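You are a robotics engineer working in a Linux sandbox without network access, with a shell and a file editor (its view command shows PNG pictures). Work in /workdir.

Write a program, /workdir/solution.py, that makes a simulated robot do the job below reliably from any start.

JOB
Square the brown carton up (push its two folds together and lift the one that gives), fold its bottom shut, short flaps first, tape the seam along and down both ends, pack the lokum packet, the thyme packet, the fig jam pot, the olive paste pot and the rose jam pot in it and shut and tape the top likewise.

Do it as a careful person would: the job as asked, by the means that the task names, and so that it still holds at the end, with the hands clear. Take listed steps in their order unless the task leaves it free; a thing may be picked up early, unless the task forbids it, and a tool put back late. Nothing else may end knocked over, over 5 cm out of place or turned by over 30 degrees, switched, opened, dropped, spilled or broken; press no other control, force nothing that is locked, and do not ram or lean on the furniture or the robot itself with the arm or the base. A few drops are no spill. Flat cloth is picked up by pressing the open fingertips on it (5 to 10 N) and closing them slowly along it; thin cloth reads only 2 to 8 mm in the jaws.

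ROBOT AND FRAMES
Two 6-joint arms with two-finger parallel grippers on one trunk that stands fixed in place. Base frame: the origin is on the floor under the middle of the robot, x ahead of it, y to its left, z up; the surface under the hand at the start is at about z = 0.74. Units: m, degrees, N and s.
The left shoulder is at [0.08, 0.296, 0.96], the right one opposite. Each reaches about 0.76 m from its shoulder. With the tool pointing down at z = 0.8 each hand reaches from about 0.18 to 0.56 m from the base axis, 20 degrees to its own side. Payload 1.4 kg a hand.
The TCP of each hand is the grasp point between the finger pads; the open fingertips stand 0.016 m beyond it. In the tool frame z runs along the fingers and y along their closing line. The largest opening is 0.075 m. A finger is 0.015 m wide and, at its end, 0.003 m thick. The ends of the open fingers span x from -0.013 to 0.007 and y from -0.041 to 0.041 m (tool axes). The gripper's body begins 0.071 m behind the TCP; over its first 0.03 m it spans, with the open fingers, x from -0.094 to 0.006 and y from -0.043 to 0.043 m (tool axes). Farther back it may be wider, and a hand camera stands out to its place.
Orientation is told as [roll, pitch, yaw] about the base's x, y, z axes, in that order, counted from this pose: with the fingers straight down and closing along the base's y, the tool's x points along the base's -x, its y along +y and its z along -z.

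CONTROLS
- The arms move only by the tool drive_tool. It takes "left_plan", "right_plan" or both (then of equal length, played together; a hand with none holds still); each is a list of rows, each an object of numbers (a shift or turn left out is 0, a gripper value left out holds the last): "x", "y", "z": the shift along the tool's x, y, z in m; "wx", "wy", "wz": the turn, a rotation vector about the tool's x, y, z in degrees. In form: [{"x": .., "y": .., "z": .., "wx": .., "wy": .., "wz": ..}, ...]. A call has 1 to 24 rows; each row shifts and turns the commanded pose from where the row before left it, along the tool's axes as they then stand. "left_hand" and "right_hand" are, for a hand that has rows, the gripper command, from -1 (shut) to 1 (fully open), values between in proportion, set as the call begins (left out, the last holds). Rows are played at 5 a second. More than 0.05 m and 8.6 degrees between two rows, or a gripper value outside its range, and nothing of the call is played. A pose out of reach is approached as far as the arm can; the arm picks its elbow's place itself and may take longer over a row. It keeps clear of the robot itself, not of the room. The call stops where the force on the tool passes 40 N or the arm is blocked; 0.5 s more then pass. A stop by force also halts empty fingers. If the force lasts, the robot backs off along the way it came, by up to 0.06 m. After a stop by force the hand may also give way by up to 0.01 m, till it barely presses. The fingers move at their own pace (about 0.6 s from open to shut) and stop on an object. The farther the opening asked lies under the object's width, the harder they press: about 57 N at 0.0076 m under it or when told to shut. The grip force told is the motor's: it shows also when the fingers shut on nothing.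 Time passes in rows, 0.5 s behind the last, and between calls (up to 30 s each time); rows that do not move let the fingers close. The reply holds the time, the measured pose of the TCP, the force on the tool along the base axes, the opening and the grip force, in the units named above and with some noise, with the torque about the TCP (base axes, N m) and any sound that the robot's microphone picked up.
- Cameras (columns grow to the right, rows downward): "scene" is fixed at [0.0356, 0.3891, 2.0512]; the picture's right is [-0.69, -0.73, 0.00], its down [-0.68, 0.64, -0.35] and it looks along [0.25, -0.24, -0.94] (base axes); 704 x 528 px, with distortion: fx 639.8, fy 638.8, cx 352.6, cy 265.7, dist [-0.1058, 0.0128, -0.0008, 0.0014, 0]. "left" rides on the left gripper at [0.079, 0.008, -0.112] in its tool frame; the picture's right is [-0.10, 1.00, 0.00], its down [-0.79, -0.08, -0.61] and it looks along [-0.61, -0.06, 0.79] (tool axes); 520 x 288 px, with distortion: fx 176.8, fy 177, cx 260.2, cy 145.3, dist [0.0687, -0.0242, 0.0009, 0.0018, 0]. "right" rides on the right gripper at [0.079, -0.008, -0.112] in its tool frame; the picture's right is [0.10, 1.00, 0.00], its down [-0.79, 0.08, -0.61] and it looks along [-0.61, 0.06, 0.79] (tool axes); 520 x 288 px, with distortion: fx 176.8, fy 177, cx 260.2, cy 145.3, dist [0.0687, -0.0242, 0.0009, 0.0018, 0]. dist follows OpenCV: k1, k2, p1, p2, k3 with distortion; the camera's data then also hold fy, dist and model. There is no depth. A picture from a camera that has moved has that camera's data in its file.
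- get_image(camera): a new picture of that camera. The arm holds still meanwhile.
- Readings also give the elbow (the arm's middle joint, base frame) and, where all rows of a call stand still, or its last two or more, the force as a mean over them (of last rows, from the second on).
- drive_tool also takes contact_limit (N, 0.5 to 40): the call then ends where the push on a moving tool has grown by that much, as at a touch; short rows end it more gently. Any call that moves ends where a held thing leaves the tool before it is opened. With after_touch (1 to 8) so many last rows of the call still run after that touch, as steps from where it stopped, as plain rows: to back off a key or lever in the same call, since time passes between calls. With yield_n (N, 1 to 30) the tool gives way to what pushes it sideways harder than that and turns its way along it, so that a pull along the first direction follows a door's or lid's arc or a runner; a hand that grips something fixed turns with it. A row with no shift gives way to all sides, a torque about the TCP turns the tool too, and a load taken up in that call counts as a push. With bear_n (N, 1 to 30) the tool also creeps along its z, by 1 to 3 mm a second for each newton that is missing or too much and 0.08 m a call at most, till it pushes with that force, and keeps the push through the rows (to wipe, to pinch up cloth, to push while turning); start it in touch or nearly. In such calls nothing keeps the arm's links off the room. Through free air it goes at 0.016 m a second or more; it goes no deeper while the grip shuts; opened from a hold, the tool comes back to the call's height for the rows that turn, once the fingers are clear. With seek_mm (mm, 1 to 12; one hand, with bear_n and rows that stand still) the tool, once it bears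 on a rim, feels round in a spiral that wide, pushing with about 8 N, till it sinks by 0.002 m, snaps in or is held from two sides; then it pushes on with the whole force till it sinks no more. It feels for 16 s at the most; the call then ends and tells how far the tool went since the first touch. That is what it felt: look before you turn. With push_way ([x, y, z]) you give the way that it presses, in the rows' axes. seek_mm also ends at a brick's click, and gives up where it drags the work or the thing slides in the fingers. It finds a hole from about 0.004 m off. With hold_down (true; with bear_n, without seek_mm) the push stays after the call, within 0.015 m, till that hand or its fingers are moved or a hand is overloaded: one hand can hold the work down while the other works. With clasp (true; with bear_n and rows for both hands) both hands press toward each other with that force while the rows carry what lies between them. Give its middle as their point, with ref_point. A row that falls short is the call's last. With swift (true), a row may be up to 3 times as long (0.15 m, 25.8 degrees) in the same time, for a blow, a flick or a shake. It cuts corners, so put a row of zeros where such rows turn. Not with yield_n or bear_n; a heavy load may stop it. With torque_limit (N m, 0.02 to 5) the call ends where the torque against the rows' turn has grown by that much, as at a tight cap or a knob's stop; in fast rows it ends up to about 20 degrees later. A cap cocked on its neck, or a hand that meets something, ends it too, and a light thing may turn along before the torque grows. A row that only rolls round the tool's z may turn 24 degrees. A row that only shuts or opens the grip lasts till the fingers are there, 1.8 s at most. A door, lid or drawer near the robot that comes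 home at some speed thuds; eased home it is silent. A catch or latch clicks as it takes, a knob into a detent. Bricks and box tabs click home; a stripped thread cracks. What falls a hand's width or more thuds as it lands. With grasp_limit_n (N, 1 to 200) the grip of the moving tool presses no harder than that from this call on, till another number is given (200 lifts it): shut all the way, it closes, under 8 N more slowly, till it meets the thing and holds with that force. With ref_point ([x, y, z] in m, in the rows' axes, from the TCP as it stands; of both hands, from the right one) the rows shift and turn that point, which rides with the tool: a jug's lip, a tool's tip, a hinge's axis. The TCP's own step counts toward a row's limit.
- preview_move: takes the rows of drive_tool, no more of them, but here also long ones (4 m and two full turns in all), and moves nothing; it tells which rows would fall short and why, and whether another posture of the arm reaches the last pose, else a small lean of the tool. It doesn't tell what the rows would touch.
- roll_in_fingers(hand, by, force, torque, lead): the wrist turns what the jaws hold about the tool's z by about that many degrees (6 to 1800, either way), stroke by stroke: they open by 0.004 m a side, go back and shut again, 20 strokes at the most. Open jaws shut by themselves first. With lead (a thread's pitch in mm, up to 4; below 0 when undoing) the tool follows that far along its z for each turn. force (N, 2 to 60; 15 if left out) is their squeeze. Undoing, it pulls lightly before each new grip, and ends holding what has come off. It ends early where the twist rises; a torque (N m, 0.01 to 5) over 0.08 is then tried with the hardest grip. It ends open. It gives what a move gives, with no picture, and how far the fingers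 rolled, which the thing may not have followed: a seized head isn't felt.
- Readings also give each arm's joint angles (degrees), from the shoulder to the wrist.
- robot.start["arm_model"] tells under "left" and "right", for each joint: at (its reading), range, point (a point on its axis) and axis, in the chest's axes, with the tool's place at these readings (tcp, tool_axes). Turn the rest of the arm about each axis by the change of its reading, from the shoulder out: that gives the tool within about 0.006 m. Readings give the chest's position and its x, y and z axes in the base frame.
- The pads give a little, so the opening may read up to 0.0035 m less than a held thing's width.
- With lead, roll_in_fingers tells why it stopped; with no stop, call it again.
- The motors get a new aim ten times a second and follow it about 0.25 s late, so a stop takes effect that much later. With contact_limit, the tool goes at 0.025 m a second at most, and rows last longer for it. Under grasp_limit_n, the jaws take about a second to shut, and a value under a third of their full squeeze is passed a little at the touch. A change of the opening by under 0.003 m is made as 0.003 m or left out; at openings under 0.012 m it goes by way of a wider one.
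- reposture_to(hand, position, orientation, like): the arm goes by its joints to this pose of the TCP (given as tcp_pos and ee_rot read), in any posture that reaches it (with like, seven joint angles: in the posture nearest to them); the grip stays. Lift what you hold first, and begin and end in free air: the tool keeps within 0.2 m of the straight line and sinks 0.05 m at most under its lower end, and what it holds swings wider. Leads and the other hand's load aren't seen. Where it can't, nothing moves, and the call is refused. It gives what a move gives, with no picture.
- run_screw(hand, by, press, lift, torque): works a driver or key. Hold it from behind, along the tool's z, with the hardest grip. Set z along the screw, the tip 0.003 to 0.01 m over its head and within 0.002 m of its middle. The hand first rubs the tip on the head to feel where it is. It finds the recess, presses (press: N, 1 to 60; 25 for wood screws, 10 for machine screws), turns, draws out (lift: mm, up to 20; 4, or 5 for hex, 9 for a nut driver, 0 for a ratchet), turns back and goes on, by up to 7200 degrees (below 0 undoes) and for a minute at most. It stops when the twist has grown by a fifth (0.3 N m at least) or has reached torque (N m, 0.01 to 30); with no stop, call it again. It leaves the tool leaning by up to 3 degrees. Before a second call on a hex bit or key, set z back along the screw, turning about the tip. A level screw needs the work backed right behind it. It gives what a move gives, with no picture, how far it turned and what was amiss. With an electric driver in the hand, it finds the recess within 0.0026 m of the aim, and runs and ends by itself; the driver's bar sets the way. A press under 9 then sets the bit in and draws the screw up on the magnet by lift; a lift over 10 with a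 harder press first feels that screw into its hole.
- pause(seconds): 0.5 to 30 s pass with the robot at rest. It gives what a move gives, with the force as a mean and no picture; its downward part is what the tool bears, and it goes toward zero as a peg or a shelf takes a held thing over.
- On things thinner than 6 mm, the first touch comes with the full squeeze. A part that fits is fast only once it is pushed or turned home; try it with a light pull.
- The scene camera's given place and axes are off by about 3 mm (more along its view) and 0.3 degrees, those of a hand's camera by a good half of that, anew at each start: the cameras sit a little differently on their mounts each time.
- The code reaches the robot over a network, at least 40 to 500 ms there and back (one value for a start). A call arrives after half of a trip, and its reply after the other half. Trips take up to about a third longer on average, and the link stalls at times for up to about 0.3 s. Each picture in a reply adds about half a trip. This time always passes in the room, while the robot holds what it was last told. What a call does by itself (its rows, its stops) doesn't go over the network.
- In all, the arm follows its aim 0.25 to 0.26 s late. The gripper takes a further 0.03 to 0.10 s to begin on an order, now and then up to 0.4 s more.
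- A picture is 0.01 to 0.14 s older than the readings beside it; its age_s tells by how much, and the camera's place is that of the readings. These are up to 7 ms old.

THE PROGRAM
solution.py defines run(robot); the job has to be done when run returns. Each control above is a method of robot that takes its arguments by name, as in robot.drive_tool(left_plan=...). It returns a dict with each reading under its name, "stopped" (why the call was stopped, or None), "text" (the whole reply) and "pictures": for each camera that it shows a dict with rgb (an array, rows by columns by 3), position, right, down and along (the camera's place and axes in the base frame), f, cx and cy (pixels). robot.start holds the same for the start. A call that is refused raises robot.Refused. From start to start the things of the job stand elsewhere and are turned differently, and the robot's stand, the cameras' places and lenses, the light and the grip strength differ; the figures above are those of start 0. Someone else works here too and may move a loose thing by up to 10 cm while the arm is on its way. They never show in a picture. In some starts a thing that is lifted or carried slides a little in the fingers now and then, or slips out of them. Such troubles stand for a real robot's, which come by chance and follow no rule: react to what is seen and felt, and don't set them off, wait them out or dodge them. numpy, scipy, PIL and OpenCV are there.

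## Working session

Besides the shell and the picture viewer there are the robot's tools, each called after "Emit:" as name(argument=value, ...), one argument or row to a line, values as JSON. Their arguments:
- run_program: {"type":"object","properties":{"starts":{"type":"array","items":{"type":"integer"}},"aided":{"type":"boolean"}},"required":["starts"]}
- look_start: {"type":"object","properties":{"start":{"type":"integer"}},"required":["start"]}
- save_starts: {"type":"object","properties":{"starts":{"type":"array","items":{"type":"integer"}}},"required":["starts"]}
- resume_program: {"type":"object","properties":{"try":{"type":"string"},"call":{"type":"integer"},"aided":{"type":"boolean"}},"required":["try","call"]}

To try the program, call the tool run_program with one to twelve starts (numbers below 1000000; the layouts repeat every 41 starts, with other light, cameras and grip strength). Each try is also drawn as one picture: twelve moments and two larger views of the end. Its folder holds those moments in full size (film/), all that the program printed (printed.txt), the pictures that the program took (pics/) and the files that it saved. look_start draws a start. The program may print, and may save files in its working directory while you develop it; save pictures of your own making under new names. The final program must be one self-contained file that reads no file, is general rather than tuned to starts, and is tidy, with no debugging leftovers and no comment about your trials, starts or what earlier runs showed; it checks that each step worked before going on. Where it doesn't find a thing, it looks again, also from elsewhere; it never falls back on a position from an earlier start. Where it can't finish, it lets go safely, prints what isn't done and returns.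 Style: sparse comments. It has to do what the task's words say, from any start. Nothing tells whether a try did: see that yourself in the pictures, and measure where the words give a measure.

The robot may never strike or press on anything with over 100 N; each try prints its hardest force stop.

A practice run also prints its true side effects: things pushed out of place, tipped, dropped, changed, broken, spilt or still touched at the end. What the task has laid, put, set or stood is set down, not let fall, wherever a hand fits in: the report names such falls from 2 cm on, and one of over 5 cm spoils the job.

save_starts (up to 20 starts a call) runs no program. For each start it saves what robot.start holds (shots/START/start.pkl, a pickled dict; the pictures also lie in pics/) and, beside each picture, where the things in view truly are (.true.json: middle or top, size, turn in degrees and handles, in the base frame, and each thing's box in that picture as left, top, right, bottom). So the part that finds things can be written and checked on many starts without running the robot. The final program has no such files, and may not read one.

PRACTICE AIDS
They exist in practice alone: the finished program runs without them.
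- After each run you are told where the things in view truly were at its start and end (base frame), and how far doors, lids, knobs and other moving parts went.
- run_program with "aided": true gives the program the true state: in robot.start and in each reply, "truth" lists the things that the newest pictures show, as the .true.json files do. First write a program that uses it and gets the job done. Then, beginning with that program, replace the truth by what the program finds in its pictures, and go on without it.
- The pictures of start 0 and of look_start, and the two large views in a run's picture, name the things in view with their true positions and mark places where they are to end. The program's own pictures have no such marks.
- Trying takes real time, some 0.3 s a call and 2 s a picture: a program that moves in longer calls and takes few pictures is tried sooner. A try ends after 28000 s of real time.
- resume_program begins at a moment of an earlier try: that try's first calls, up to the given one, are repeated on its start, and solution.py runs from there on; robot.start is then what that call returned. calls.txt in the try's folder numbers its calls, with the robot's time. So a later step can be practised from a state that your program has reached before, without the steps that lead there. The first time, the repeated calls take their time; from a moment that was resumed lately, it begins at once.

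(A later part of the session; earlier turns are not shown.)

View /workdir/v/m0.png

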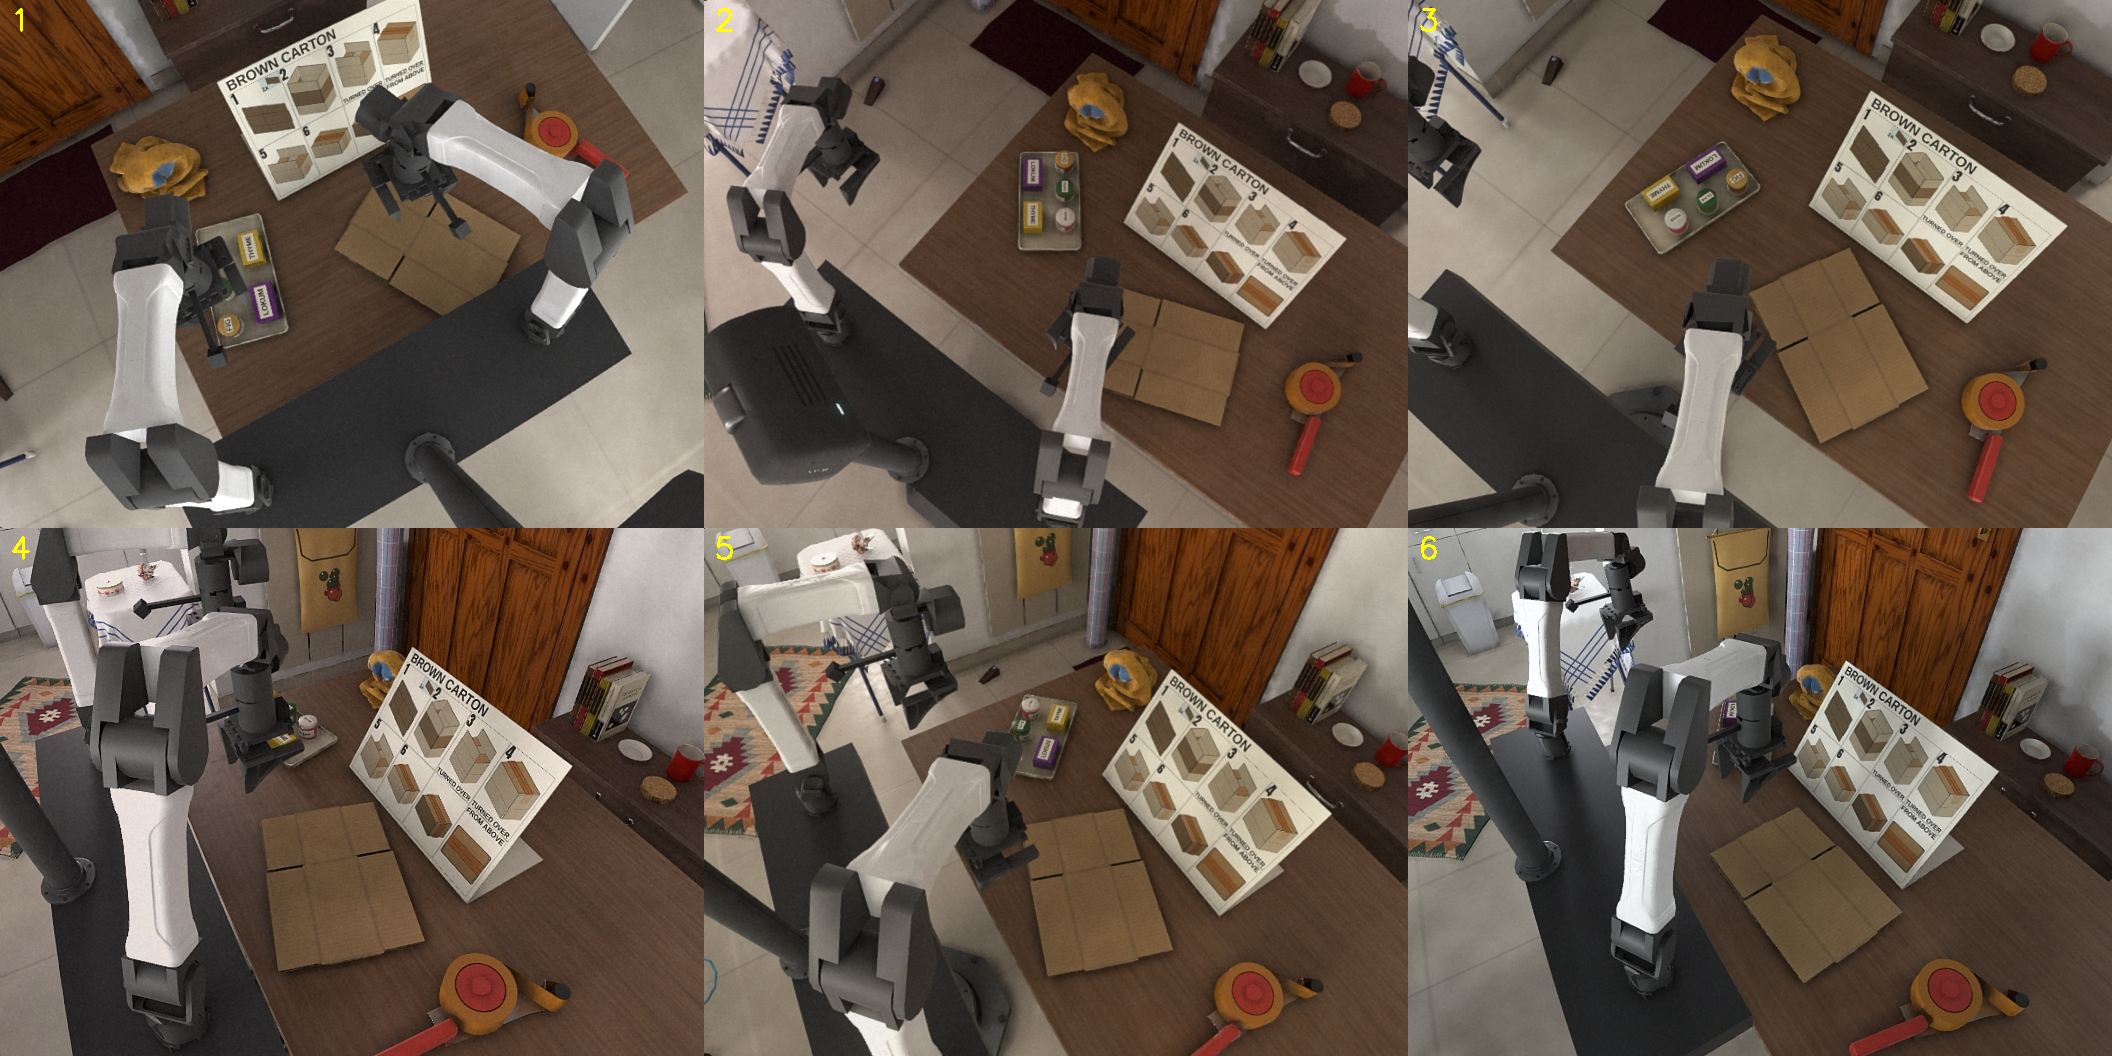

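View /workdir/v/m1.png

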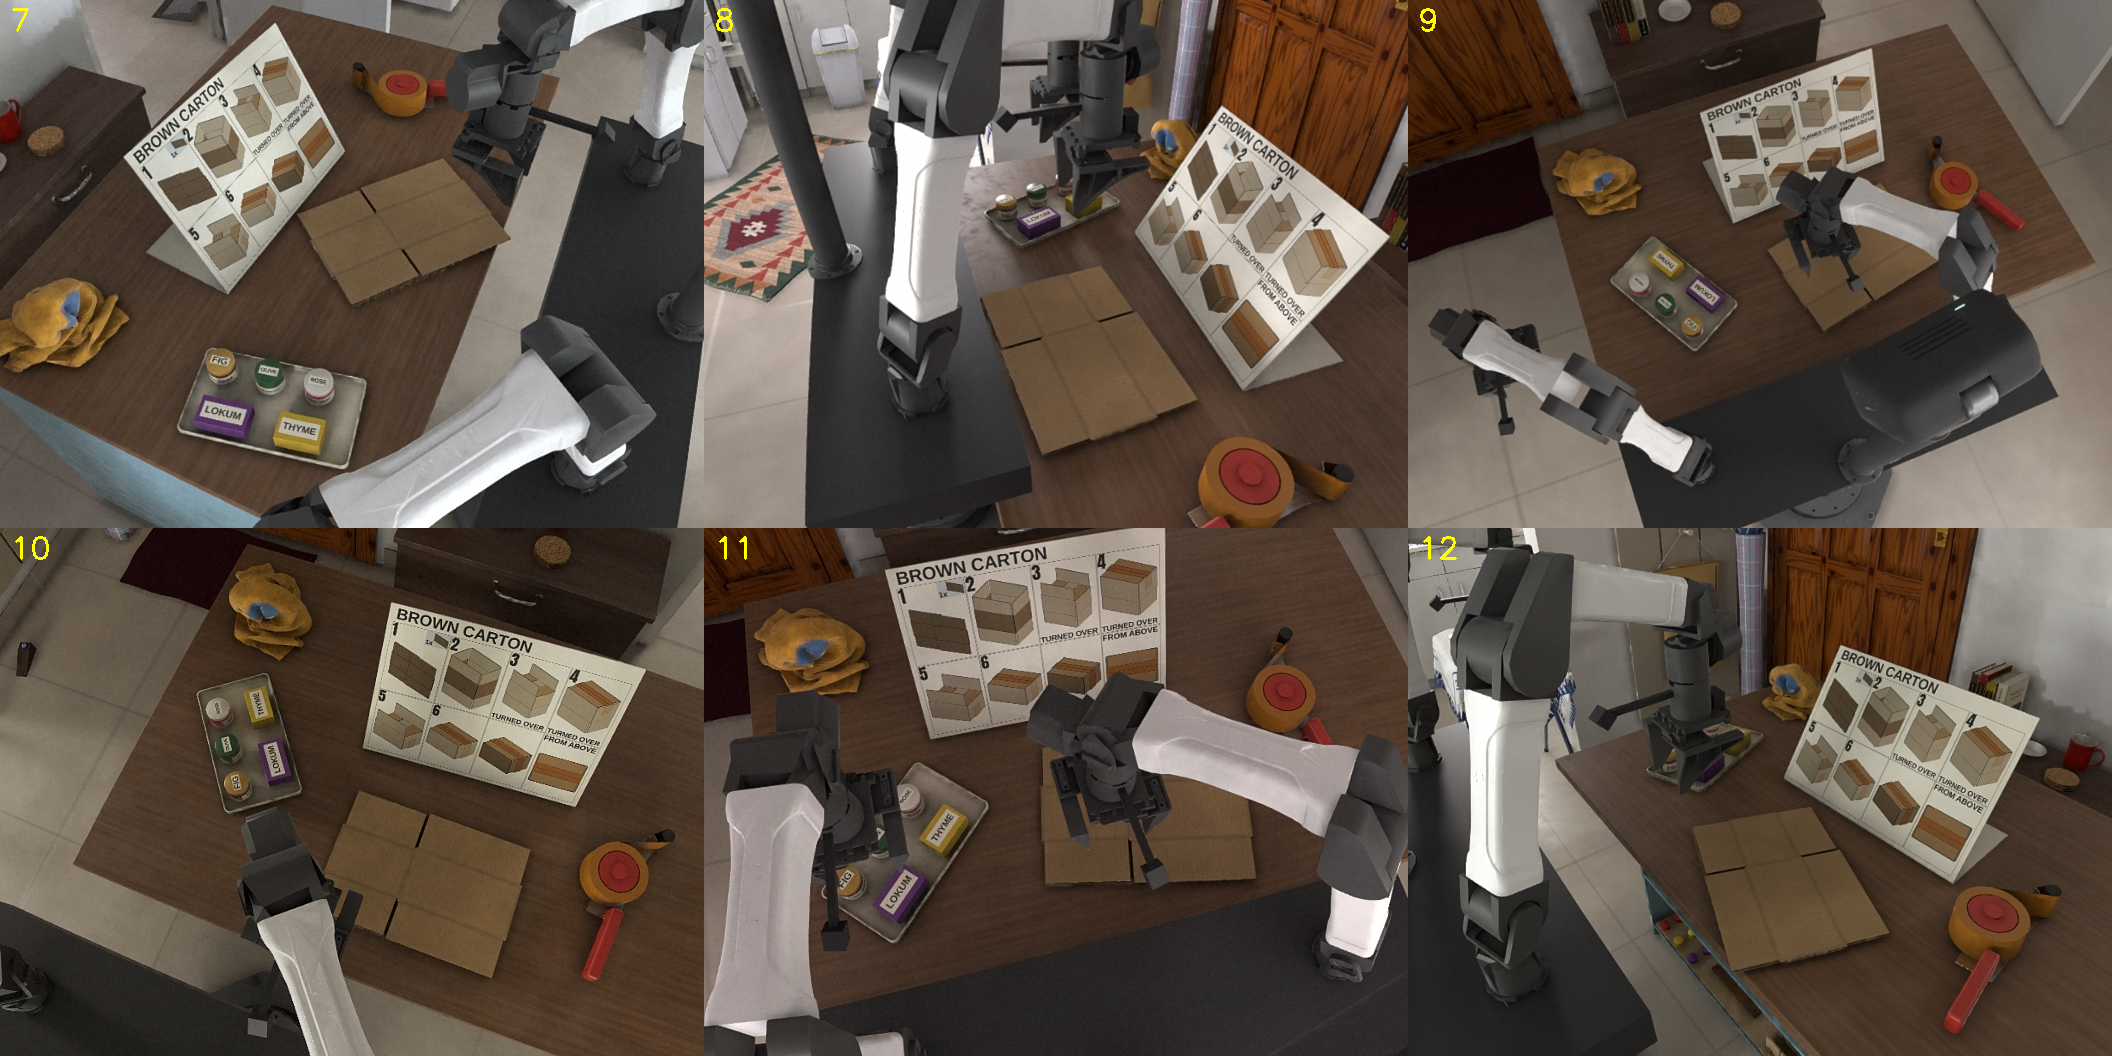

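```bash
cd /workdir; python3 - <<'E'
import pickle, json, numpy as np
names=set()
for i in range(40):
    s=pickle.load(open(f'shots/{i}/start.pkl','rb'))
    T={}
    for c in ['scene','left','right']:
        for t in json.load(open(f'shots/{i}/pics/000_{c}.true.json'))['things']:
            T[t['name']]=t; names.add(t['name'])
    g=lambda n:(T[n]['centre'],T[n]['yaw']) if n in T else None
    gun=[n for n in T if 'tape' in n or 'gun' in n]
    print(i,'cart',g('brown carton'),'tray',g('cream gift tray'),'gun',[g(n) for n in gun if 'yaw' in T[n]],'cam',s['pictures']['scene']['position'].round(2),s['pictures']['scene']['f'],s['pictures']['scene']['rgb'].shape[:2], s['chest position'])
print(names)
for i in [2,10]:
  for t in json.load(open(f'shots/{i}/pics/000_scene.true.json'))['things']: print(t)
E
```

```text
0 cart ([0.411, -0.083, 0.742], -114.0) tray ([0.421, 0.308, 0.746], 68.0) gun [] cam [0.04 0.39 2.05] 639.8 (528, 704) [-0.0001, 0.0, 0.96]
1 cart None tray ([0.44, 0.165, 0.746], -13.0) gun [] cam [0.16 0.04 1.73] 464.0 (528, 704) [0.0, 0.0, 0.9601]
2 cart ([0.449, -0.208, 0.742], -71.0) tray None gun [] cam [ 0.06 -0.28  2.13] 621.3 (528, 704) [0.0, 0.0, 0.9602]
3 cart ([0.555, -0.207, 0.742], -119.0) tray None gun [] cam [ 0.28 -0.24  1.83] 535.4 (528, 704) [0.0002, 0.0001, 0.9601]
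4 cart ([0.388, -0.052, 0.742], -106.0) tray None gun [] cam [ 0.15 -0.58  1.48] 479.7 (528, 704) [0.0001, -0.0001, 0.9601]
5 cart None tray ([0.589, 0.325, 0.746], 45.0) gun [] cam [ 0.22 -0.39  1.61] 449.9 (528, 704) [-0.0, 0.0002, 0.9602]
6 cart None tray ([0.531, 0.239, 0.746], -124.0) gun [] cam [ 0.08 -0.6   1.54] 445.9 (528, 704) [-0.0001, 0.0002, 0.9602]
7 cart ([0.494, -0.031, 0.742], -129.0) tray None gun [] cam [0.22 0.67 1.66] 630.5 (528, 704) [-0.0002, 0.0001, 0.96]
8 cart ([0.303, -0.123, 0.742], -87.0) tray ([0.387, 0.196, 0.746], 19.0) gun [] cam [ 0.1  -0.72  1.39] 516.3 (528, 704) [0.0001, -0.0002, 0.9601]
9 cart ([0.386, -0.129, 0.742], -78.0) tray None gun [] cam [-0.08  0.22  2.14] 639.8 (528, 704) [0.0001, -0.0, 0.9597]
10 cart ([0.477, -0.149, 0.742], -90.0) tray None gun [] cam [ 0.24 -0.17  1.81] 597.8 (528, 704) [0.0, 0.0001, 0.9602]
11 cart ([0.376, -0.063, 0.742], -103.0) tray ([0.393, 0.262, 0.746], -46.0) gun [] cam [0.06 0.1  1.74] 639.8 (528, 704) [0.0001, -0.0, 0.9601]
12 cart ([0.509, -0.209, 0.742], -113.0) tray None gun [] cam [ 0.07 -0.75  1.37] 520.6 (528, 704) [0.0, 0.0, 0.96]
13 cart ([0.45, -0.255, 0.742], -116.0) tray None gun [] cam [-0.04  0.15  2.15] 639.8 (528, 704) [-0.0, -0.0001, 0.9599]
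14 cart ([0.526, -0.293, 0.742], -82.0) tray ([0.53, 0.005, 0.746], 88.0) gun [] cam [0.04 0.42 1.63] 639.8 (528, 704) [-0.0001, -0.0, 0.96]
15 cart ([0.505, -0.197, 0.742], -102.0) tray None gun [] cam [ 0.16 -0.41  2.11] 639.8 (528, 704) [-0.0, -0.0, 0.9601]
16 cart None tray ([0.473, 0.112, 0.746], -94.0) gun [] cam [0.24 0.23 1.82] 496.7 (528, 704) [-0.0002, 0.0001, 0.9601]
17 cart None tray None gun [] cam [0.2  0.38 1.79] 548.9 (528, 704) [0.0, -0.0001, 0.9602]
18 cart ([0.361, -0.134, 0.742], -94.0) tray None gun [] cam [ 0.06 -1.34  1.87] 639.8 (528, 704) [0.0001, -0.0001, 0.9599]
19 cart ([0.49, -0.277, 0.742], -79.0) tray ([0.478, 0.132, 0.746], -124.0) gun [] cam [ 0.22 -0.29  1.82] 541.4 (528, 704) [-0.0001, -0.0, 0.9599]
20 cart ([0.504, -0.127, 0.742], -119.0) tray None gun [] cam [ 0.23 -0.75  1.41] 493.2 (528, 704) [-0.0001, -0.0, 0.9601]
21 cart None tray None gun [] cam [ 0.17 -0.79  1.44] 466.0 (528, 704) [-0.0, -0.0001, 0.9599]
22 cart ([0.495, -0.075, 0.742], -78.0) tray None gun [] cam [ 0.22 -0.12  1.8 ] 539.4 (528, 704) [-0.0001, 0.0, 0.9599]
23 cart ([0.502, -0.218, 0.742], -105.0) tray ([0.531, 0.097, 0.746], 101.0) gun [] cam [0.42 0.34 1.81] 577.4 (528, 704) [0.0001, -0.0, 0.9599]
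24 cart ([0.498, -0.184, 0.742], -113.0) tray None gun [] cam [0.28 0.11 1.86] 577.1 (528, 704) [0.0001, -0.0, 0.9599]
25 cart ([0.429, -0.182, 0.742], -88.0) tray ([0.533, 0.221, 0.746], 3.0) gun [] cam [ 0.17 -0.16  1.84] 489.0 (528, 704) [-0.0001, -0.0001, 0.96]
26 cart ([0.381, -0.13, 0.742], -60.0) tray ([0.559, 0.231, 0.746], 61.0) gun [] cam [ 0.1  -0.06  2.11] 639.8 (528, 704) [-0.0001, 0.0, 0.9599]
27 cart ([0.454, -0.133, 0.742], -103.0) tray ([0.512, 0.29, 0.746], 171.0) gun [] cam [0.19 0.23 1.81] 523.6 (528, 704) [-0.0001, -0.0, 0.96]
28 cart ([0.56, -0.197, 0.742], -117.0) tray None gun [] cam [ 0.28 -0.19  1.84] 537.8 (528, 704) [0.0, 0.0, 0.9601]
29 cart ([0.459, -0.171, 0.742], -95.0) tray ([0.46, 0.24, 0.746], 138.0) gun [] cam [-0.45 -0.78  2.13] 639.8 (528, 704) [-0.0001, 0.0001, 0.9598]
30 cart ([0.448, -0.235, 0.742], -107.0) tray None gun [] cam [-0.06 -0.68  1.42] 542.0 (528, 704) [-0.0, 0.0, 0.9598]
31 cart ([0.518, -0.099, 0.742], -96.0) tray None gun [] cam [0.25 0.15 1.83] 540.6 (528, 704) [0.0001, 0.0001, 0.96]
32 cart ([0.513, -0.304, 0.742], -124.0) tray None gun [] cam [ 0.24 -0.85  1.47] 466.6 (528, 704) [-0.0001, -0.0001, 0.96]
33 cart ([0.461, -0.271, 0.742], -97.0) tray None gun [] cam [ 0.01 -0.69  1.98] 612.8 (528, 704) [0.0001, 0.0, 0.9598]
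34 cart ([0.444, -0.048, 0.742], -100.0) tray None gun [] cam [0.11 0.43 2.1 ] 639.8 (528, 704) [0.0, -0.0, 0.96]
35 cart ([0.466, -0.225, 0.742], -108.0) tray ([0.5, 0.147, 0.746], -56.0) gun [] cam [0.18 0.54 1.65] 617.4 (528, 704) [0.0001, -0.0, 0.9599]
36 cart ([0.539, -0.136, 0.742], -95.0) tray None gun [] cam [ 0.24 -0.05  1.83] 614.9 (528, 704) [0.0, -0.0002, 0.9599]
37 cart ([0.408, -0.027, 0.742], -110.0) tray ([0.519, 0.375, 0.746], 170.0) gun [] cam [0.2  0.41 1.75] 481.8 (528, 704) [0.0002, -0.0001, 0.9598]
38 cart ([0.336, -0.141, 0.742], -79.0) tray ([0.326, 0.222, 0.746], 34.0) gun [] cam [-0.07 -0.7   1.34] 576.2 (528, 704) [-0.0, -0.0001, 0.9601]
39 cart ([0.401, -0.186, 0.742], -61.0) tray ([0.491, 0.26, 0.746], 6.0) gun [] cam [ 0.08 -0.28  2.16] 639.8 (528, 704) [-0.0, 0.0001, 0.96]
{'brown carton left wall', 'thyme packet', 'olive paste pot', 'rose jam pot', 'carton leaflet', 'brown carton inside', 'lokum packet', 'brown carton front bottom flap', 'brown carton back wall', 'brown carton back top flap', 'cream gift tray', 'brown carton right wall', 'brown carton front top flap', 'brown carton right top flap', 'brown carton left top flap', 'brown carton right bottom flap', 'brown carton left bottom flap', 'brown carton back bottom flap', 'fig jam pot', 'brown carton'}
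{'name': 'brown carton', 'centre': [0.449, -0.208, 0.742], 'size': [0.2, 0.101, 0.004], 'yaw': -71.0, 'tilt': 0, 'foot_top_z': [0.74, 0.743]}
{'name': 'lokum packet', 'centre': [0.652, 0.232, 0.759], 'size': [0.08, 0.046, 0.03], 'yaw': -142.0, 'tilt': 0, 'foot_top_z': [0.744, 0.774], 'box': [320, 158, 339, 191]}
{'name': 'brown carton inside', 'top': [0.407, -0.222, 0.813], 'size': [0.188, 0.128], 'yaw': -71.0}
{'name': 'thyme packet', 'centre': [0.557, 0.159, 0.761], 'size': [0.07, 0.044, 0.034], 'yaw': -142.0, 'tilt': 0, 'foot_top_z': [0.744, 0.778], 'box': [319, 201, 338, 233]}
{'name': 'fig jam pot', 'centre': [0.724, 0.188, 0.765], 'size': [0.046, 0.046, 0.043], 'yaw': -142.0, 'tilt': 0, 'foot_top_z': [0.744, 0.787], 'box': [351, 150, 370, 174]}
{'name': 'olive paste pot', 'centre': [0.66, 0.14, 0.765], 'size': [0.046, 0.046, 0.043], 'yaw': -142.0, 'tilt': 0, 'foot_top_z': [0.744, 0.787], 'box': [352, 178, 370, 202]}
{'name': 'rose jam pot', 'centre': [0.597, 0.091, 0.765], 'size': [0.046, 0.046, 0.043], 'yaw': -142.0, 'tilt': 0, 'foot_top_z': [0.744, 0.787], 'box': [352, 208, 371, 232]}
{'name': 'brown carton left bottom flap', 'centre': [0.361, -0.206, 0.748], 'handles': [[0.343, -0.236, 0.749]], 'moves': 'turns', 'axis': [0.32, -0.95, 0.03], 'pivot': [0.395, -0.195, 0.748], 'now': 0.0, 'shut_open': [90.0, 0.0], 'box': [399, 359, 437, 396]}
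{'name': 'brown carton front bottom flap', 'centre': [0.367, -0.236, 0.742], 'handles': [[0.331, -0.214, 0.742]], 'moves': 'turns', 'axis': [-0.32, 0.95, 0.0], 'pivot': [0.401, -0.224, 0.742], 'now': 0.0, 'shut_open': [90.0, 0.0], 'box': [398, 369, 453, 407]}
{'name': 'brown carton left wall', 'centre': [0.439, -0.18, 0.748], 'moves': 'turns', 'axis': [-0.95, -0.32, 0.0], 'pivot': [0.462, -0.246, 0.749], 'now': 2.0, 'shut_open': [90.0, 0.0], 'box': [411, 319, 449, 367]}
{'name': 'brown carton left top flap', 'centre': [0.517, -0.153, 0.748], 'handles': [[0.543, -0.144, 0.748]], 'moves': 'turns', 'axis': [-0.32, 0.95, -0.03], 'pivot': [0.484, -0.165, 0.748], 'now': 0.0, 'shut_open': [90.0, 0.0], 'box': [418, 289, 456, 328]}
{'name': 'brown carton back bottom flap', 'centre': [0.413, -0.368, 0.751], 'handles': [[0.397, -0.408, 0.751]], 'moves': 'turns', 'axis': [0.32, -0.95, 0.0], 'pivot': [0.446, -0.357, 0.751], 'now': 0.0, 'shut_open': [90.0, 0.0], 'box': [430, 368, 524, 427]}
{'name': 'brown carton front top flap', 'centre': [0.531, -0.18, 0.742], 'handles': [[0.557, -0.171, 0.742]], 'moves': 'turns', 'axis': [0.32, -0.95, 0.0], 'pivot': [0.497, -0.192, 0.742], 'now': 0.0, 'shut_open': [90.0, 0.0], 'box': [415, 287, 459, 327]}
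{'name': 'brown carton back wall', 'centre': [0.494, -0.341, 0.751], 'moves': 'turns', 'axis': [-0.95, -0.32, 0.0], 'pivot': [0.526, -0.435, 0.749], 'now': 178.0, 'shut_open': [90.0, 0.0], 'box': [438, 326, 536, 397]}
{'name': 'brown carton back top flap', 'centre': [0.576, -0.313, 0.751], 'handles': [[0.602, -0.304, 0.751]], 'moves': 'turns', 'axis': [-0.32, 0.95, 0.0], 'pivot': [0.542, -0.324, 0.751], 'now': 0.0, 'shut_open': [90.0, 0.0], 'box': [452, 299, 540, 353]}
{'name': 'brown carton', 'centre': [0.477, -0.149, 0.742], 'size': [0.2, 0.101, 0.004], 'yaw': -90.0, 'tilt': 0, 'foot_top_z': [0.74, 0.743]}
{'name': 'lokum packet', 'centre': [0.589, 0.116, 0.759], 'size': [0.08, 0.046, 0.03], 'yaw': 38.0, 'tilt': 0, 'foot_top_z': [0.744, 0.774], 'box': [257, 209, 293, 259]}
{'name': 'brown carton inside', 'top': [0.433, -0.149, 0.813], 'size': [0.188, 0.128], 'yaw': -90.0}
{'name': 'thyme packet', 'centre': [0.683, 0.19, 0.761], 'size': [0.07, 0.044, 0.034], 'yaw': 38.0, 'tilt': 0, 'foot_top_z': [0.744, 0.778], 'box': [244, 158, 276, 202]}
{'name': 'fig jam pot', 'centre': [0.517, 0.159, 0.765], 'size': [0.046, 0.046, 0.043], 'yaw': 38.0, 'tilt': 0, 'foot_top_z': [0.744, 0.787], 'box': [224, 243, 252, 273]}
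{'name': 'olive paste pot', 'centre': [0.58, 0.208, 0.765], 'size': [0.046, 0.046, 0.043], 'yaw': 38.0, 'tilt': 0, 'foot_top_z': [0.744, 0.787], 'box': [215, 205, 242, 236]}
{'name': 'rose jam pot', 'centre': [0.643, 0.258, 0.765], 'size': [0.046, 0.046, 0.043], 'yaw': 38.0, 'tilt': 0, 'foot_top_z': [0.744, 0.787], 'box': [206, 170, 233, 200]}
{'name': 'brown carton left bottom flap', 'centre': [0.395, -0.119, 0.748], 'handles': [[0.368, -0.141, 0.749]], 'moves': 'turns', 'axis': [0.0, -1.0, 0.03], 'pivot': [0.431, -0.119, 0.748], 'now': 0.0, 'shut_open': [90.0, 0.0], 'box': [325, 343, 397, 407]}
{'name': 'brown carton front bottom flap', 'centre': [0.391, -0.149, 0.742], 'handles': [[0.364, -0.116, 0.742]], 'moves': 'turns', 'axis': [0.0, 1.0, 0.0], 'pivot': [0.427, -0.149, 0.742], 'now': 0.0, 'shut_open': [90.0, 0.0], 'box': [333, 372, 415, 422]}
{'name': 'brown carton left wall', 'centre': [0.477, -0.119, 0.748], 'moves': 'turns', 'axis': [-1.0, 0.0, 0.0], 'pivot': [0.477, -0.189, 0.749], 'now': 2.0, 'shut_open': [90.0, 0.0], 'box': [324, 296, 415, 370]}
{'name': 'brown carton back bottom flap', 'centre': [0.391, -0.289, 0.751], 'handles': [[0.364, -0.321, 0.751]], 'moves': 'turns', 'axis': [0.0, -1.0, 0.0], 'pivot': [0.427, -0.289, 0.751], 'now': 0.0, 'shut_open': [90.0, 0.0], 'box': [385, 372, 504, 452]}
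{'name': 'brown carton back wall', 'centre': [0.477, -0.289, 0.751], 'moves': 'turns', 'axis': [-1.0, 0.0, 0.0], 'pivot': [0.477, -0.389, 0.749], 'now': 178.0, 'shut_open': [90.0, 0.0], 'box': [397, 319, 522, 414]}
{'name': 'brown carton left top flap', 'centre': [0.56, -0.119, 0.748], 'handles': [[0.587, -0.119, 0.748]], 'moves': 'turns', 'axis': [0.0, 1.0, -0.03], 'pivot': [0.524, -0.119, 0.748], 'now': 0.0, 'shut_open': [90.0, 0.0], 'box': [346, 263, 426, 321]}
{'name': 'brown carton front top flap', 'centre': [0.564, -0.149, 0.742], 'handles': [[0.591, -0.149, 0.742]], 'moves': 'turns', 'axis': [0.0, -1.0, 0.0], 'pivot': [0.528, -0.149, 0.742], 'now': 0.0, 'shut_open': [90.0, 0.0], 'box': [360, 262, 430, 320]}
{'name': 'brown carton back top flap', 'centre': [0.564, -0.289, 0.751], 'handles': [[0.591, -0.289, 0.751]], 'moves': 'turns', 'axis': [0.0, 1.0, 0.0], 'pivot': [0.528, -0.289, 0.751], 'now': 0.0, 'shut_open': [90.0, 0.0], 'box': [417, 285, 531, 358]}
```

Emit:
look_start(
  start=10,
)

```text
time: 0.0
left_tcp_pos: [0.2581, 0.4701, 1.0138]
left_ee_rot: [0.4, -0.2, 0.3]
left_ft_force: [-0.6, -0.3, 0.5]
left_wrist_torque: [0.03, -0.01, 0.01]
left_gripper_width: 0.075
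left_grip_force: 0.1
left_joint angles: [-34.9, 5.3, 0.0, 91.3, 83.0, 90.3, -34.6]
left_elbow: [0.096, 0.3249, 1.223]
right_tcp_pos: [0.2606, -0.0779, 1.0126]
right_ee_rot: [0.6, 0.1, 0.2]
right_ft_force: [-0.6, -0.3, -0.6]
right_wrist_torque: [0.0, -0.04, 0.04]
right_gripper_width: 0.075
right_grip_force: 0.1
right_joint angles: [42.0, 13.0, 0.0, 82.7, 84.0, 89.5, 41.8]
right_elbow: [0.119, -0.2469, 1.2168]
chest position: [0.0, 0.0001, 0.9602]
chest axes: [[1.0, 0.0, 0.0], [0.0, 1.0, 0.0], [0.0, 0.0, 1.0]]
pictures: runs/003_start10/pics/000_scene.png, runs/003_start10/pics/000_right.png, runs/003_start10/pics/000_left.png
```

```bash
cd /workdir; python3 - <<'E'
import pickle, json, numpy as np
seen=set()
for i in range(40):
    T={}
    for c in ['scene','left','right']:
        for t in json.load(open(f'shots/{i}/pics/000_{c}.true.json'))['things']:
            T[t['name']]=t
    for n in T:
        if ('right' in n or 'leaflet' in n) and n not in seen:
            seen.add(n); print(i,T[n], T.get('brown carton'))
    print(i,[ (n[:5],T[n]['centre'][:2]) for n in T if 'pot' in n or 'packet' in n], T.get('carton leaflet',{}).get('centre'), T.get('carton leaflet',{}).get('yaw'), T.get('brown carton inside'))
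E
```

```text
0 [('lokum', [0.434, 0.233]), ('thyme', [0.479, 0.344]), ('fig j', [0.35, 0.235]), ('olive', [0.38, 0.309]), ('rose ', [0.41, 0.383])] None None {'name': 'brown carton inside', 'top': [0.37, -0.064, 0.813], 'size': [0.188, 0.128], 'yaw': -114.0}
1 {'name': 'brown carton right bottom flap', 'centre': [0.187, -0.206, 0.744], 'handles': [[0.193, -0.171, 0.743]], 'moves': 'turns', 'axis': [0.87, 0.49, -0.03], 'pivot': [0.204, -0.237, 0.744], 'now': -0.0, 'shut_open': [90.0, 0.0]} None
1 [('lokum', [0.367, 0.141]), ('thyme', [0.484, 0.113]), ('fig j', [0.356, 0.224]), ('olive', [0.434, 0.205]), ('rose ', [0.512, 0.187])] None None {'name': 'brown carton inside', 'top': [0.353, -0.155, 0.813], 'size': [0.188, 0.128], 'yaw': -151.0}
2 [('lokum', [0.652, 0.232]), ('thyme', [0.557, 0.159]), ('fig j', [0.724, 0.188]), ('olive', [0.66, 0.14]), ('rose ', [0.597, 0.091])] None None {'name': 'brown carton inside', 'top': [0.407, -0.222, 0.813], 'size': [0.188, 0.128], 'yaw': -71.0}
3 [('lokum', [0.678, 0.186]), ('thyme', [0.564, 0.223]), ('fig j', [0.683, 0.103]), ('olive', [0.607, 0.127]), ('rose ', [0.531, 0.152])] None None {'name': 'brown carton inside', 'top': [0.516, -0.186, 0.813], 'size': [0.188, 0.128], 'yaw': -119.0}
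4 {'name': 'brown carton right wall', 'centre': [0.34, -0.215, 0.744], 'moves': 'turns', 'axis': [-0.96, 0.28, 0.0], 'pivot': [0.36, -0.148, 0.743], 'now': 2.0, 'shut_open': [90.0, 0.0]} {'name': 'brown carton', 'centre': [0.388, -0.052, 0.742], 'size': [0.2, 0.101, 0.004], 'yaw': -106.0, 'tilt': 0, 'foot_top_z': [0.74, 0.743]}
4 [('lokum', [0.401, 0.393]), ('thyme', [0.432, 0.277]), ('fig j', [0.469, 0.442]), ('olive', [0.489, 0.365]), ('rose ', [0.51, 0.288])] None None {'name': 'brown carton inside', 'top': [0.345, -0.039, 0.813], 'size': [0.188, 0.128], 'yaw': -106.0}
5 [('lokum', [0.571, 0.251]), ('thyme', [0.656, 0.335]), ('fig j', [0.494, 0.285]), ('olive', [0.551, 0.341]), ('rose ', [0.608, 0.398])] None None {'name': 'brown carton inside', 'top': [0.458, -0.014, 0.813], 'size': [0.188, 0.128], 'yaw': -109.0}
6 {'name': 'carton leaflet', 'centre': [0.655, -0.141, 0.873], 'size': [0.42, 0.193, 0.265], 'yaw': -89.0, 'tilt': 0, 'foot_top_z': [0.74, 1.005], 'box': [91, 158, 307, 300]} None
6 [('lokum', [0.533, 0.316]), ('thyme', [0.467, 0.216]), ('fig j', [0.615, 0.297]), ('olive', [0.571, 0.231]), ('rose ', [0.526, 0.164])] [0.655, -0.141, 0.873] -89.0 {'name': 'brown carton inside', 'top': [0.345, -0.166, 0.813], 'size': [0.188, 0.128], 'yaw': -87.0}
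7 [('lokum', [0.555, 0.394]), ('thyme', [0.437, 0.37]), ('fig j', [0.6, 0.324]), ('olive', [0.521, 0.308]), ('rose ', [0.443, 0.292])] None None {'name': 'brown carton inside', 'top': [0.459, -0.003, 0.813], 'size': [0.188, 0.128], 'yaw': -129.0}
8 [('lokum', [0.338, 0.137]), ('thyme', [0.452, 0.176]), ('fig j', [0.285, 0.201]), ('olive', [0.36, 0.227]), ('rose ', [0.436, 0.253])] None None {'name': 'brown carton inside', 'top': [0.258, -0.125, 0.813], 'size': [0.188, 0.128], 'yaw': -87.0}
9 [('lokum', [0.424, 0.166]), ('thyme', [0.527, 0.226]), ('fig j', [0.358, 0.218]), ('olive', [0.428, 0.258]), ('rose ', [0.497, 0.298])] [0.691, -0.16, 0.873] -86.0 {'name': 'brown carton inside', 'top': [0.342, -0.138, 0.813], 'size': [0.188, 0.128], 'yaw': -78.0}
10 [('lokum', [0.589, 0.116]), ('thyme', [0.683, 0.19]), ('fig j', [0.517, 0.159]), ('olive', [0.58, 0.208]), ('rose ', [0.643, 0.258])] None None {'name': 'brown carton inside', 'top': [0.433, -0.149, 0.813], 'size': [0.188, 0.128], 'yaw': -90.0}
11 [('lokum', [0.319, 0.28]), ('thyme', [0.403, 0.195]), ('fig j', [0.354, 0.356]), ('olive', [0.41, 0.299]), ('rose ', [0.466, 0.242])] None None {'name': 'brown carton inside', 'top': [0.333, -0.053, 0.813], 'size': [0.188, 0.128], 'yaw': -103.0}
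12 [('lokum', [0.566, 0.074]), ('thyme', [0.677, 0.118]), ('fig j', [0.509, 0.135]), ('olive', [0.583, 0.165]), ('rose ', [0.658, 0.194])] None None {'name': 'brown carton inside', 'top': [0.468, -0.192, 0.813], 'size': [0.188, 0.128], 'yaw': -113.0}
13 [('lokum', [0.43, 0.178]), ('thyme', [0.462, 0.062]), ('fig j', [0.498, 0.227]), ('olive', [0.519, 0.15]), ('rose ', [0.54, 0.073])] [0.714, -0.3, 0.873] -85.0 {'name': 'brown carton inside', 'top': [0.41, -0.235, 0.813], 'size': [0.188, 0.128], 'yaw': -116.0}
14 [('lokum', [0.568, -0.061]), ('thyme', [0.571, 0.059]), ('fig j', [0.489, -0.089]), ('olive', [0.491, -0.009]), ('rose ', [0.494, 0.071])] None None {'name': 'brown carton inside', 'top': [0.482, -0.299, 0.813], 'size': [0.188, 0.128], 'yaw': -82.0}
15 [('lokum', [0.584, 0.092]), ('thyme', [0.641, 0.197]), ('fig j', [0.501, 0.102]), ('olive', [0.539, 0.173]), ('rose ', [0.577, 0.243])] None None {'name': 'brown carton inside', 'top': [0.462, -0.188, 0.813], 'size': [0.188, 0.128], 'yaw': -102.0}
16 [('lokum', [0.437, 0.18]), ('thyme', [0.429, 0.06]), ('fig j', [0.517, 0.205]), ('olive', [0.512, 0.125]), ('rose ', [0.507, 0.045])] None None {'name': 'brown carton inside', 'top': [0.499, -0.207, 0.813], 'size': [0.188, 0.128], 'yaw': -175.0}
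17 [('lokum', [0.553, 0.251]), ('thyme', [0.673, 0.253]), ('fig j', [0.522, 0.328]), ('olive', [0.602, 0.33]), ('rose ', [0.682, 0.331])] None None {'name': 'brown carton inside', 'top': [0.523, -0.124, 0.813], 'size': [0.188, 0.128], 'yaw': 141.0}
18 [('lokum', [0.456, 0.275]), ('thyme', [0.439, 0.156]), ('fig j', [0.538, 0.293]), ('olive', [0.526, 0.214]), ('rose ', [0.514, 0.135])] None None {'name': 'brown carton inside', 'top': [0.316, -0.131, 0.813], 'size': [0.188, 0.128], 'yaw': -94.0}
19 [('lokum', [0.482, 0.209]), ('thyme', [0.414, 0.11]), ('fig j', [0.563, 0.189]), ('olive', [0.518, 0.123]), ('rose ', [0.473, 0.057])] None None {'name': 'brown carton inside', 'top': [0.446, -0.285, 0.813], 'size': [0.188, 0.128], 'yaw': -79.0}
20 {'name': 'brown carton right top flap', 'centre': [0.495, -0.315, 0.744], 'handles': [[0.519, -0.328, 0.744]], 'moves': 'turns', 'axis': [-0.48, -0.88, 0.03], 'pivot': [0.464, -0.298, 0.744], 'now': -0.0, 'shut_open': [90.0, 0.0]} {'name': 'brown carton', 'centre': [0.504, -0.127, 0.742], 'size': [0.2, 0.101, 0.004], 'yaw': -119.0, 'tilt': 0, 'foot_top_z': [0.74, 0.743]}
20 [('lokum', [0.743, 0.311]), ('thyme', [0.629, 0.272]), ('fig j', [0.796, 0.247]), ('olive', [0.721, 0.221]), ('rose ', [0.645, 0.195])] None None {'name': 'brown carton inside', 'top': [0.465, -0.105, 0.813], 'size': [0.188, 0.128], 'yaw': -119.0}
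21 [('lokum', [0.614, 0.168]), ('thyme', [0.499, 0.203]), ('fig j', [0.62, 0.085]), ('olive', [0.544, 0.108]), ('rose ', [0.467, 0.131])] None None {'name': 'brown carton inside', 'top': [0.36, -0.247, 0.813], 'size': [0.188, 0.128], 'yaw': -98.0}
22 [('lokum', [0.679, 0.345]), ('thyme', [0.561, 0.368]), ('fig j', [0.693, 0.262]), ('olive', [0.614, 0.278]), ('rose ', [0.536, 0.293])] None None {'name': 'brown carton inside', 'top': [0.451, -0.084, 0.813], 'size': [0.188, 0.128], 'yaw': -78.0}
23 [('lokum', [0.583, 0.041]), ('thyme', [0.56, 0.159]), ('fig j', [0.512, -0.003]), ('olive', [0.497, 0.075]), ('rose ', [0.482, 0.154])] None None {'name': 'brown carton inside', 'top': [0.459, -0.207, 0.813], 'size': [0.188, 0.128], 'yaw': -105.0}
24 [('lokum', [0.647, 0.276]), ('thyme', [0.534, 0.235]), ('fig j', [0.701, 0.212]), ('olive', [0.626, 0.185]), ('rose ', [0.551, 0.158])] None None {'name': 'brown carton inside', 'top': [0.457, -0.166, 0.813], 'size': [0.188, 0.128], 'yaw': -113.0}
25 [('lokum', [0.47, 0.178]), ('thyme', [0.59, 0.185]), ('fig j', [0.436, 0.254]), ('olive', [0.515, 0.258]), ('rose ', [0.595, 0.263])] None None {'name': 'brown carton inside', 'top': [0.385, -0.183, 0.813], 'size': [0.188, 0.128], 'yaw': -88.0}
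26 [('lokum', [0.562, 0.155]), ('thyme', [0.621, 0.26]), ('fig j', [0.48, 0.166]), ('olive', [0.519, 0.236]), ('rose ', [0.557, 0.306])] None None {'name': 'brown carton inside', 'top': [0.342, -0.152, 0.813], 'size': [0.188, 0.128], 'yaw': -60.0}
27 [('lokum', [0.582, 0.32]), ('thyme', [0.463, 0.338]), ('fig j', [0.6, 0.238]), ('olive', [0.521, 0.25]), ('rose ', [0.442, 0.262])] None None {'name': 'brown carton inside', 'top': [0.411, -0.123, 0.813], 'size': [0.188, 0.128], 'yaw': -103.0}
28 [('lokum', [0.59, 0.105]), ('thyme', [0.634, 0.217]), ('fig j', [0.506, 0.106]), ('olive', [0.536, 0.181]), ('rose ', [0.565, 0.255])] None None {'name': 'brown carton inside', 'top': [0.52, -0.177, 0.813], 'size': [0.188, 0.128], 'yaw': -117.0}
29 [('lokum', [0.535, 0.226]), ('thyme', [0.446, 0.307]), ('fig j', [0.504, 0.148]), ('olive', [0.445, 0.202]), ('rose ', [0.386, 0.256])] None None {'name': 'brown carton inside', 'top': [0.414, -0.167, 0.813], 'size': [0.188, 0.128], 'yaw': -95.0}
30 [('lokum', [0.492, 0.172]), ('thyme', [0.612, 0.166]), ('fig j', [0.466, 0.251]), ('olive', [0.546, 0.247]), ('rose ', [0.626, 0.244])] None None {'name': 'brown carton inside', 'top': [0.405, -0.222, 0.813], 'size': [0.188, 0.128], 'yaw': -107.0}
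31 [('lokum', [0.536, 0.182]), ('thyme', [0.647, 0.23]), ('fig j', [0.478, 0.242]), ('olive', [0.552, 0.274]), ('rose ', [0.625, 0.305])] None None {'name': 'brown carton inside', 'top': [0.474, -0.094, 0.813], 'size': [0.188, 0.128], 'yaw': -96.0}
32 [('lokum', [0.663, 0.159]), ('thyme', [0.551, 0.201]), ('fig j', [0.664, 0.075]), ('olive', [0.589, 0.103]), ('rose ', [0.514, 0.131])] None None {'name': 'brown carton inside', 'top': [0.476, -0.279, 0.813], 'size': [0.188, 0.128], 'yaw': -124.0}
33 [('lokum', [0.458, 0.114]), ('thyme', [0.571, 0.075]), ('fig j', [0.454, 0.197]), ('olive', [0.53, 0.171]), ('rose ', [0.606, 0.146])] [0.689, -0.304, 0.873] -97.0 {'name': 'brown carton inside', 'top': [0.417, -0.265, 0.813], 'size': [0.188, 0.128], 'yaw': -97.0}
34 [('lokum', [0.545, 0.395]), ('thyme', [0.571, 0.278]), ('fig j', [0.614, 0.441]), ('olive', [0.632, 0.363]), ('rose ', [0.649, 0.285])] None None {'name': 'brown carton inside', 'top': [0.4, -0.04, 0.813], 'size': [0.188, 0.128], 'yaw': -100.0}
35 [('lokum', [0.431, 0.178]), ('thyme', [0.498, 0.079]), ('fig j', [0.478, 0.247]), ('olive', [0.523, 0.181]), ('rose ', [0.568, 0.115])] None None {'name': 'brown carton inside', 'top': [0.424, -0.212, 0.813], 'size': [0.188, 0.128], 'yaw': -108.0}
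36 [('lokum', [0.539, 0.237]), ('thyme', [0.659, 0.239]), ('fig j', [0.508, 0.314]), ('olive', [0.588, 0.316]), ('rose ', [0.668, 0.317])] None None {'name': 'brown carton inside', 'top': [0.494, -0.132, 0.813], 'size': [0.188, 0.128], 'yaw': -95.0}
37 [('lokum', [0.59, 0.403]), ('thyme', [0.471, 0.424]), ('fig j', [0.606, 0.321]), ('olive', [0.527, 0.335]), ('rose ', [0.448, 0.348])] None None {'name': 'brown carton inside', 'top': [0.366, -0.012, 0.813], 'size': [0.188, 0.128], 'yaw': -110.0}
38 [('lokum', [0.295, 0.153]), ('thyme', [0.394, 0.22]), ('fig j', [0.226, 0.201]), ('olive', [0.293, 0.246]), ('rose ', [0.359, 0.29])] None None {'name': 'brown carton inside', 'top': [0.292, -0.149, 0.813], 'size': [0.188, 0.128], 'yaw': -79.0}
39 [('lokum', [0.431, 0.213]), ('thyme', [0.55, 0.226]), ('fig j', [0.393, 0.288]), ('olive', [0.472, 0.296]), ('rose ', [0.552, 0.305])] None None {'name': 'brown carton inside', 'top': [0.362, -0.208, 0.813], 'size': [0.188, 0.128], 'yaw': -61.0}
```

```bash
cd /workdir; cat > dev.py <<'E'
import pickle, json, numpy as np, cv2
def proj(p,P):
    P=np.asarray(P,float); d=P-np.asarray(p['position'])
    x=d@np.asarray(p['right']); y=d@np.asarray(p['down']); z=d@np.asarray(p['along'])
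    z=np.where(z>1e-3,z,np.nan)
    x=x/z;y=y/z
    k1,k2,p1,p2,k3=p.get('dist',[0]*5)
    r=x*x+y*y
    r=np.where(r<3.2,r,np.nan)
    g=1+k1*r+k2*r*r+k3*r**3
    u=x*g+2*p1*x*y+p2*(r+2*x*x); v=y*g+p1*(r+2*y*y)+2*p2*x*y
    return np.stack([p['f']*u+p['cx'],p.get('fy',p['f'])*v+p['cy']],-1)
def top(p,z=0.745,x0=0.05,x1=0.95,y0=-0.8,y1=0.6,res=0.002):
    xs=np.arange(x1,x0,-res); ys=np.arange(y1,y0,-res)
    X,Y=np.meshgrid(xs,ys,indexing='ij')
    uv=np.nan_to_num(proj(p,np.stack([X,Y,np.full_like(X,z)],-1)),nan=-10).astype(np.float32)
    return cv2.remap(p['rgb'],uv[...,0],uv[...,1],cv2.INTER_CUBIC)
def load(i):
    return pickle.load(open(f'/workdir/shots/{i}/start.pkl','rb'))
def truth(i):
    T={}
    for c in ['scene','left','right']:
        for t in json.load(open(f'/workdir/shots/{i}/pics/000_{c}.true.json'))['things']: T[t['name']]=t
    return T
def save(n,im): cv2.imwrite(n,im[...,::-1] if im.ndim==3 else im)
def sheet(ims,cols):
    h=max(i.shape[0] for i in ims); w=max(i.shape[1] for i in ims)
    out=np.zeros((h*((len(ims)+cols-1)//cols),w*cols,3),np.uint8)
    for k,i in enumerate(ims):
        if i.ndim==2: i=np.dstack([i]*3)
        out[k//cols*h:k//cols*h+i.shape[0],k%cols*w:k%cols*w+i.shape[1]]=i
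    return out
E
python3 - <<'E'
from dev import *
for k in range(2):
    ims=[]
    for i in range(k*20,k*20+20):
        im=top(load(i)['pictures']['scene'],res=0.003)
        im=np.clip(im*1.4,0,255).astype(np.uint8)
        cv2.putText(im,str(i),(10,30),0,1,(255,255,0),2)
        for x in np.arange(0.2,0.9,0.2):
            for y in np.arange(-0.6,0.61,0.2):
                cv2.circle(im,(int((0.6-y)/0.003),int((0.95-x)/0.003)),1 if abs(y)>0.01 else 2,(0,255,255),-1)
        ims.append(im)
    save(f'v/m{k}.png',sheet(ims,4))
E
```

```text
(no output)
```

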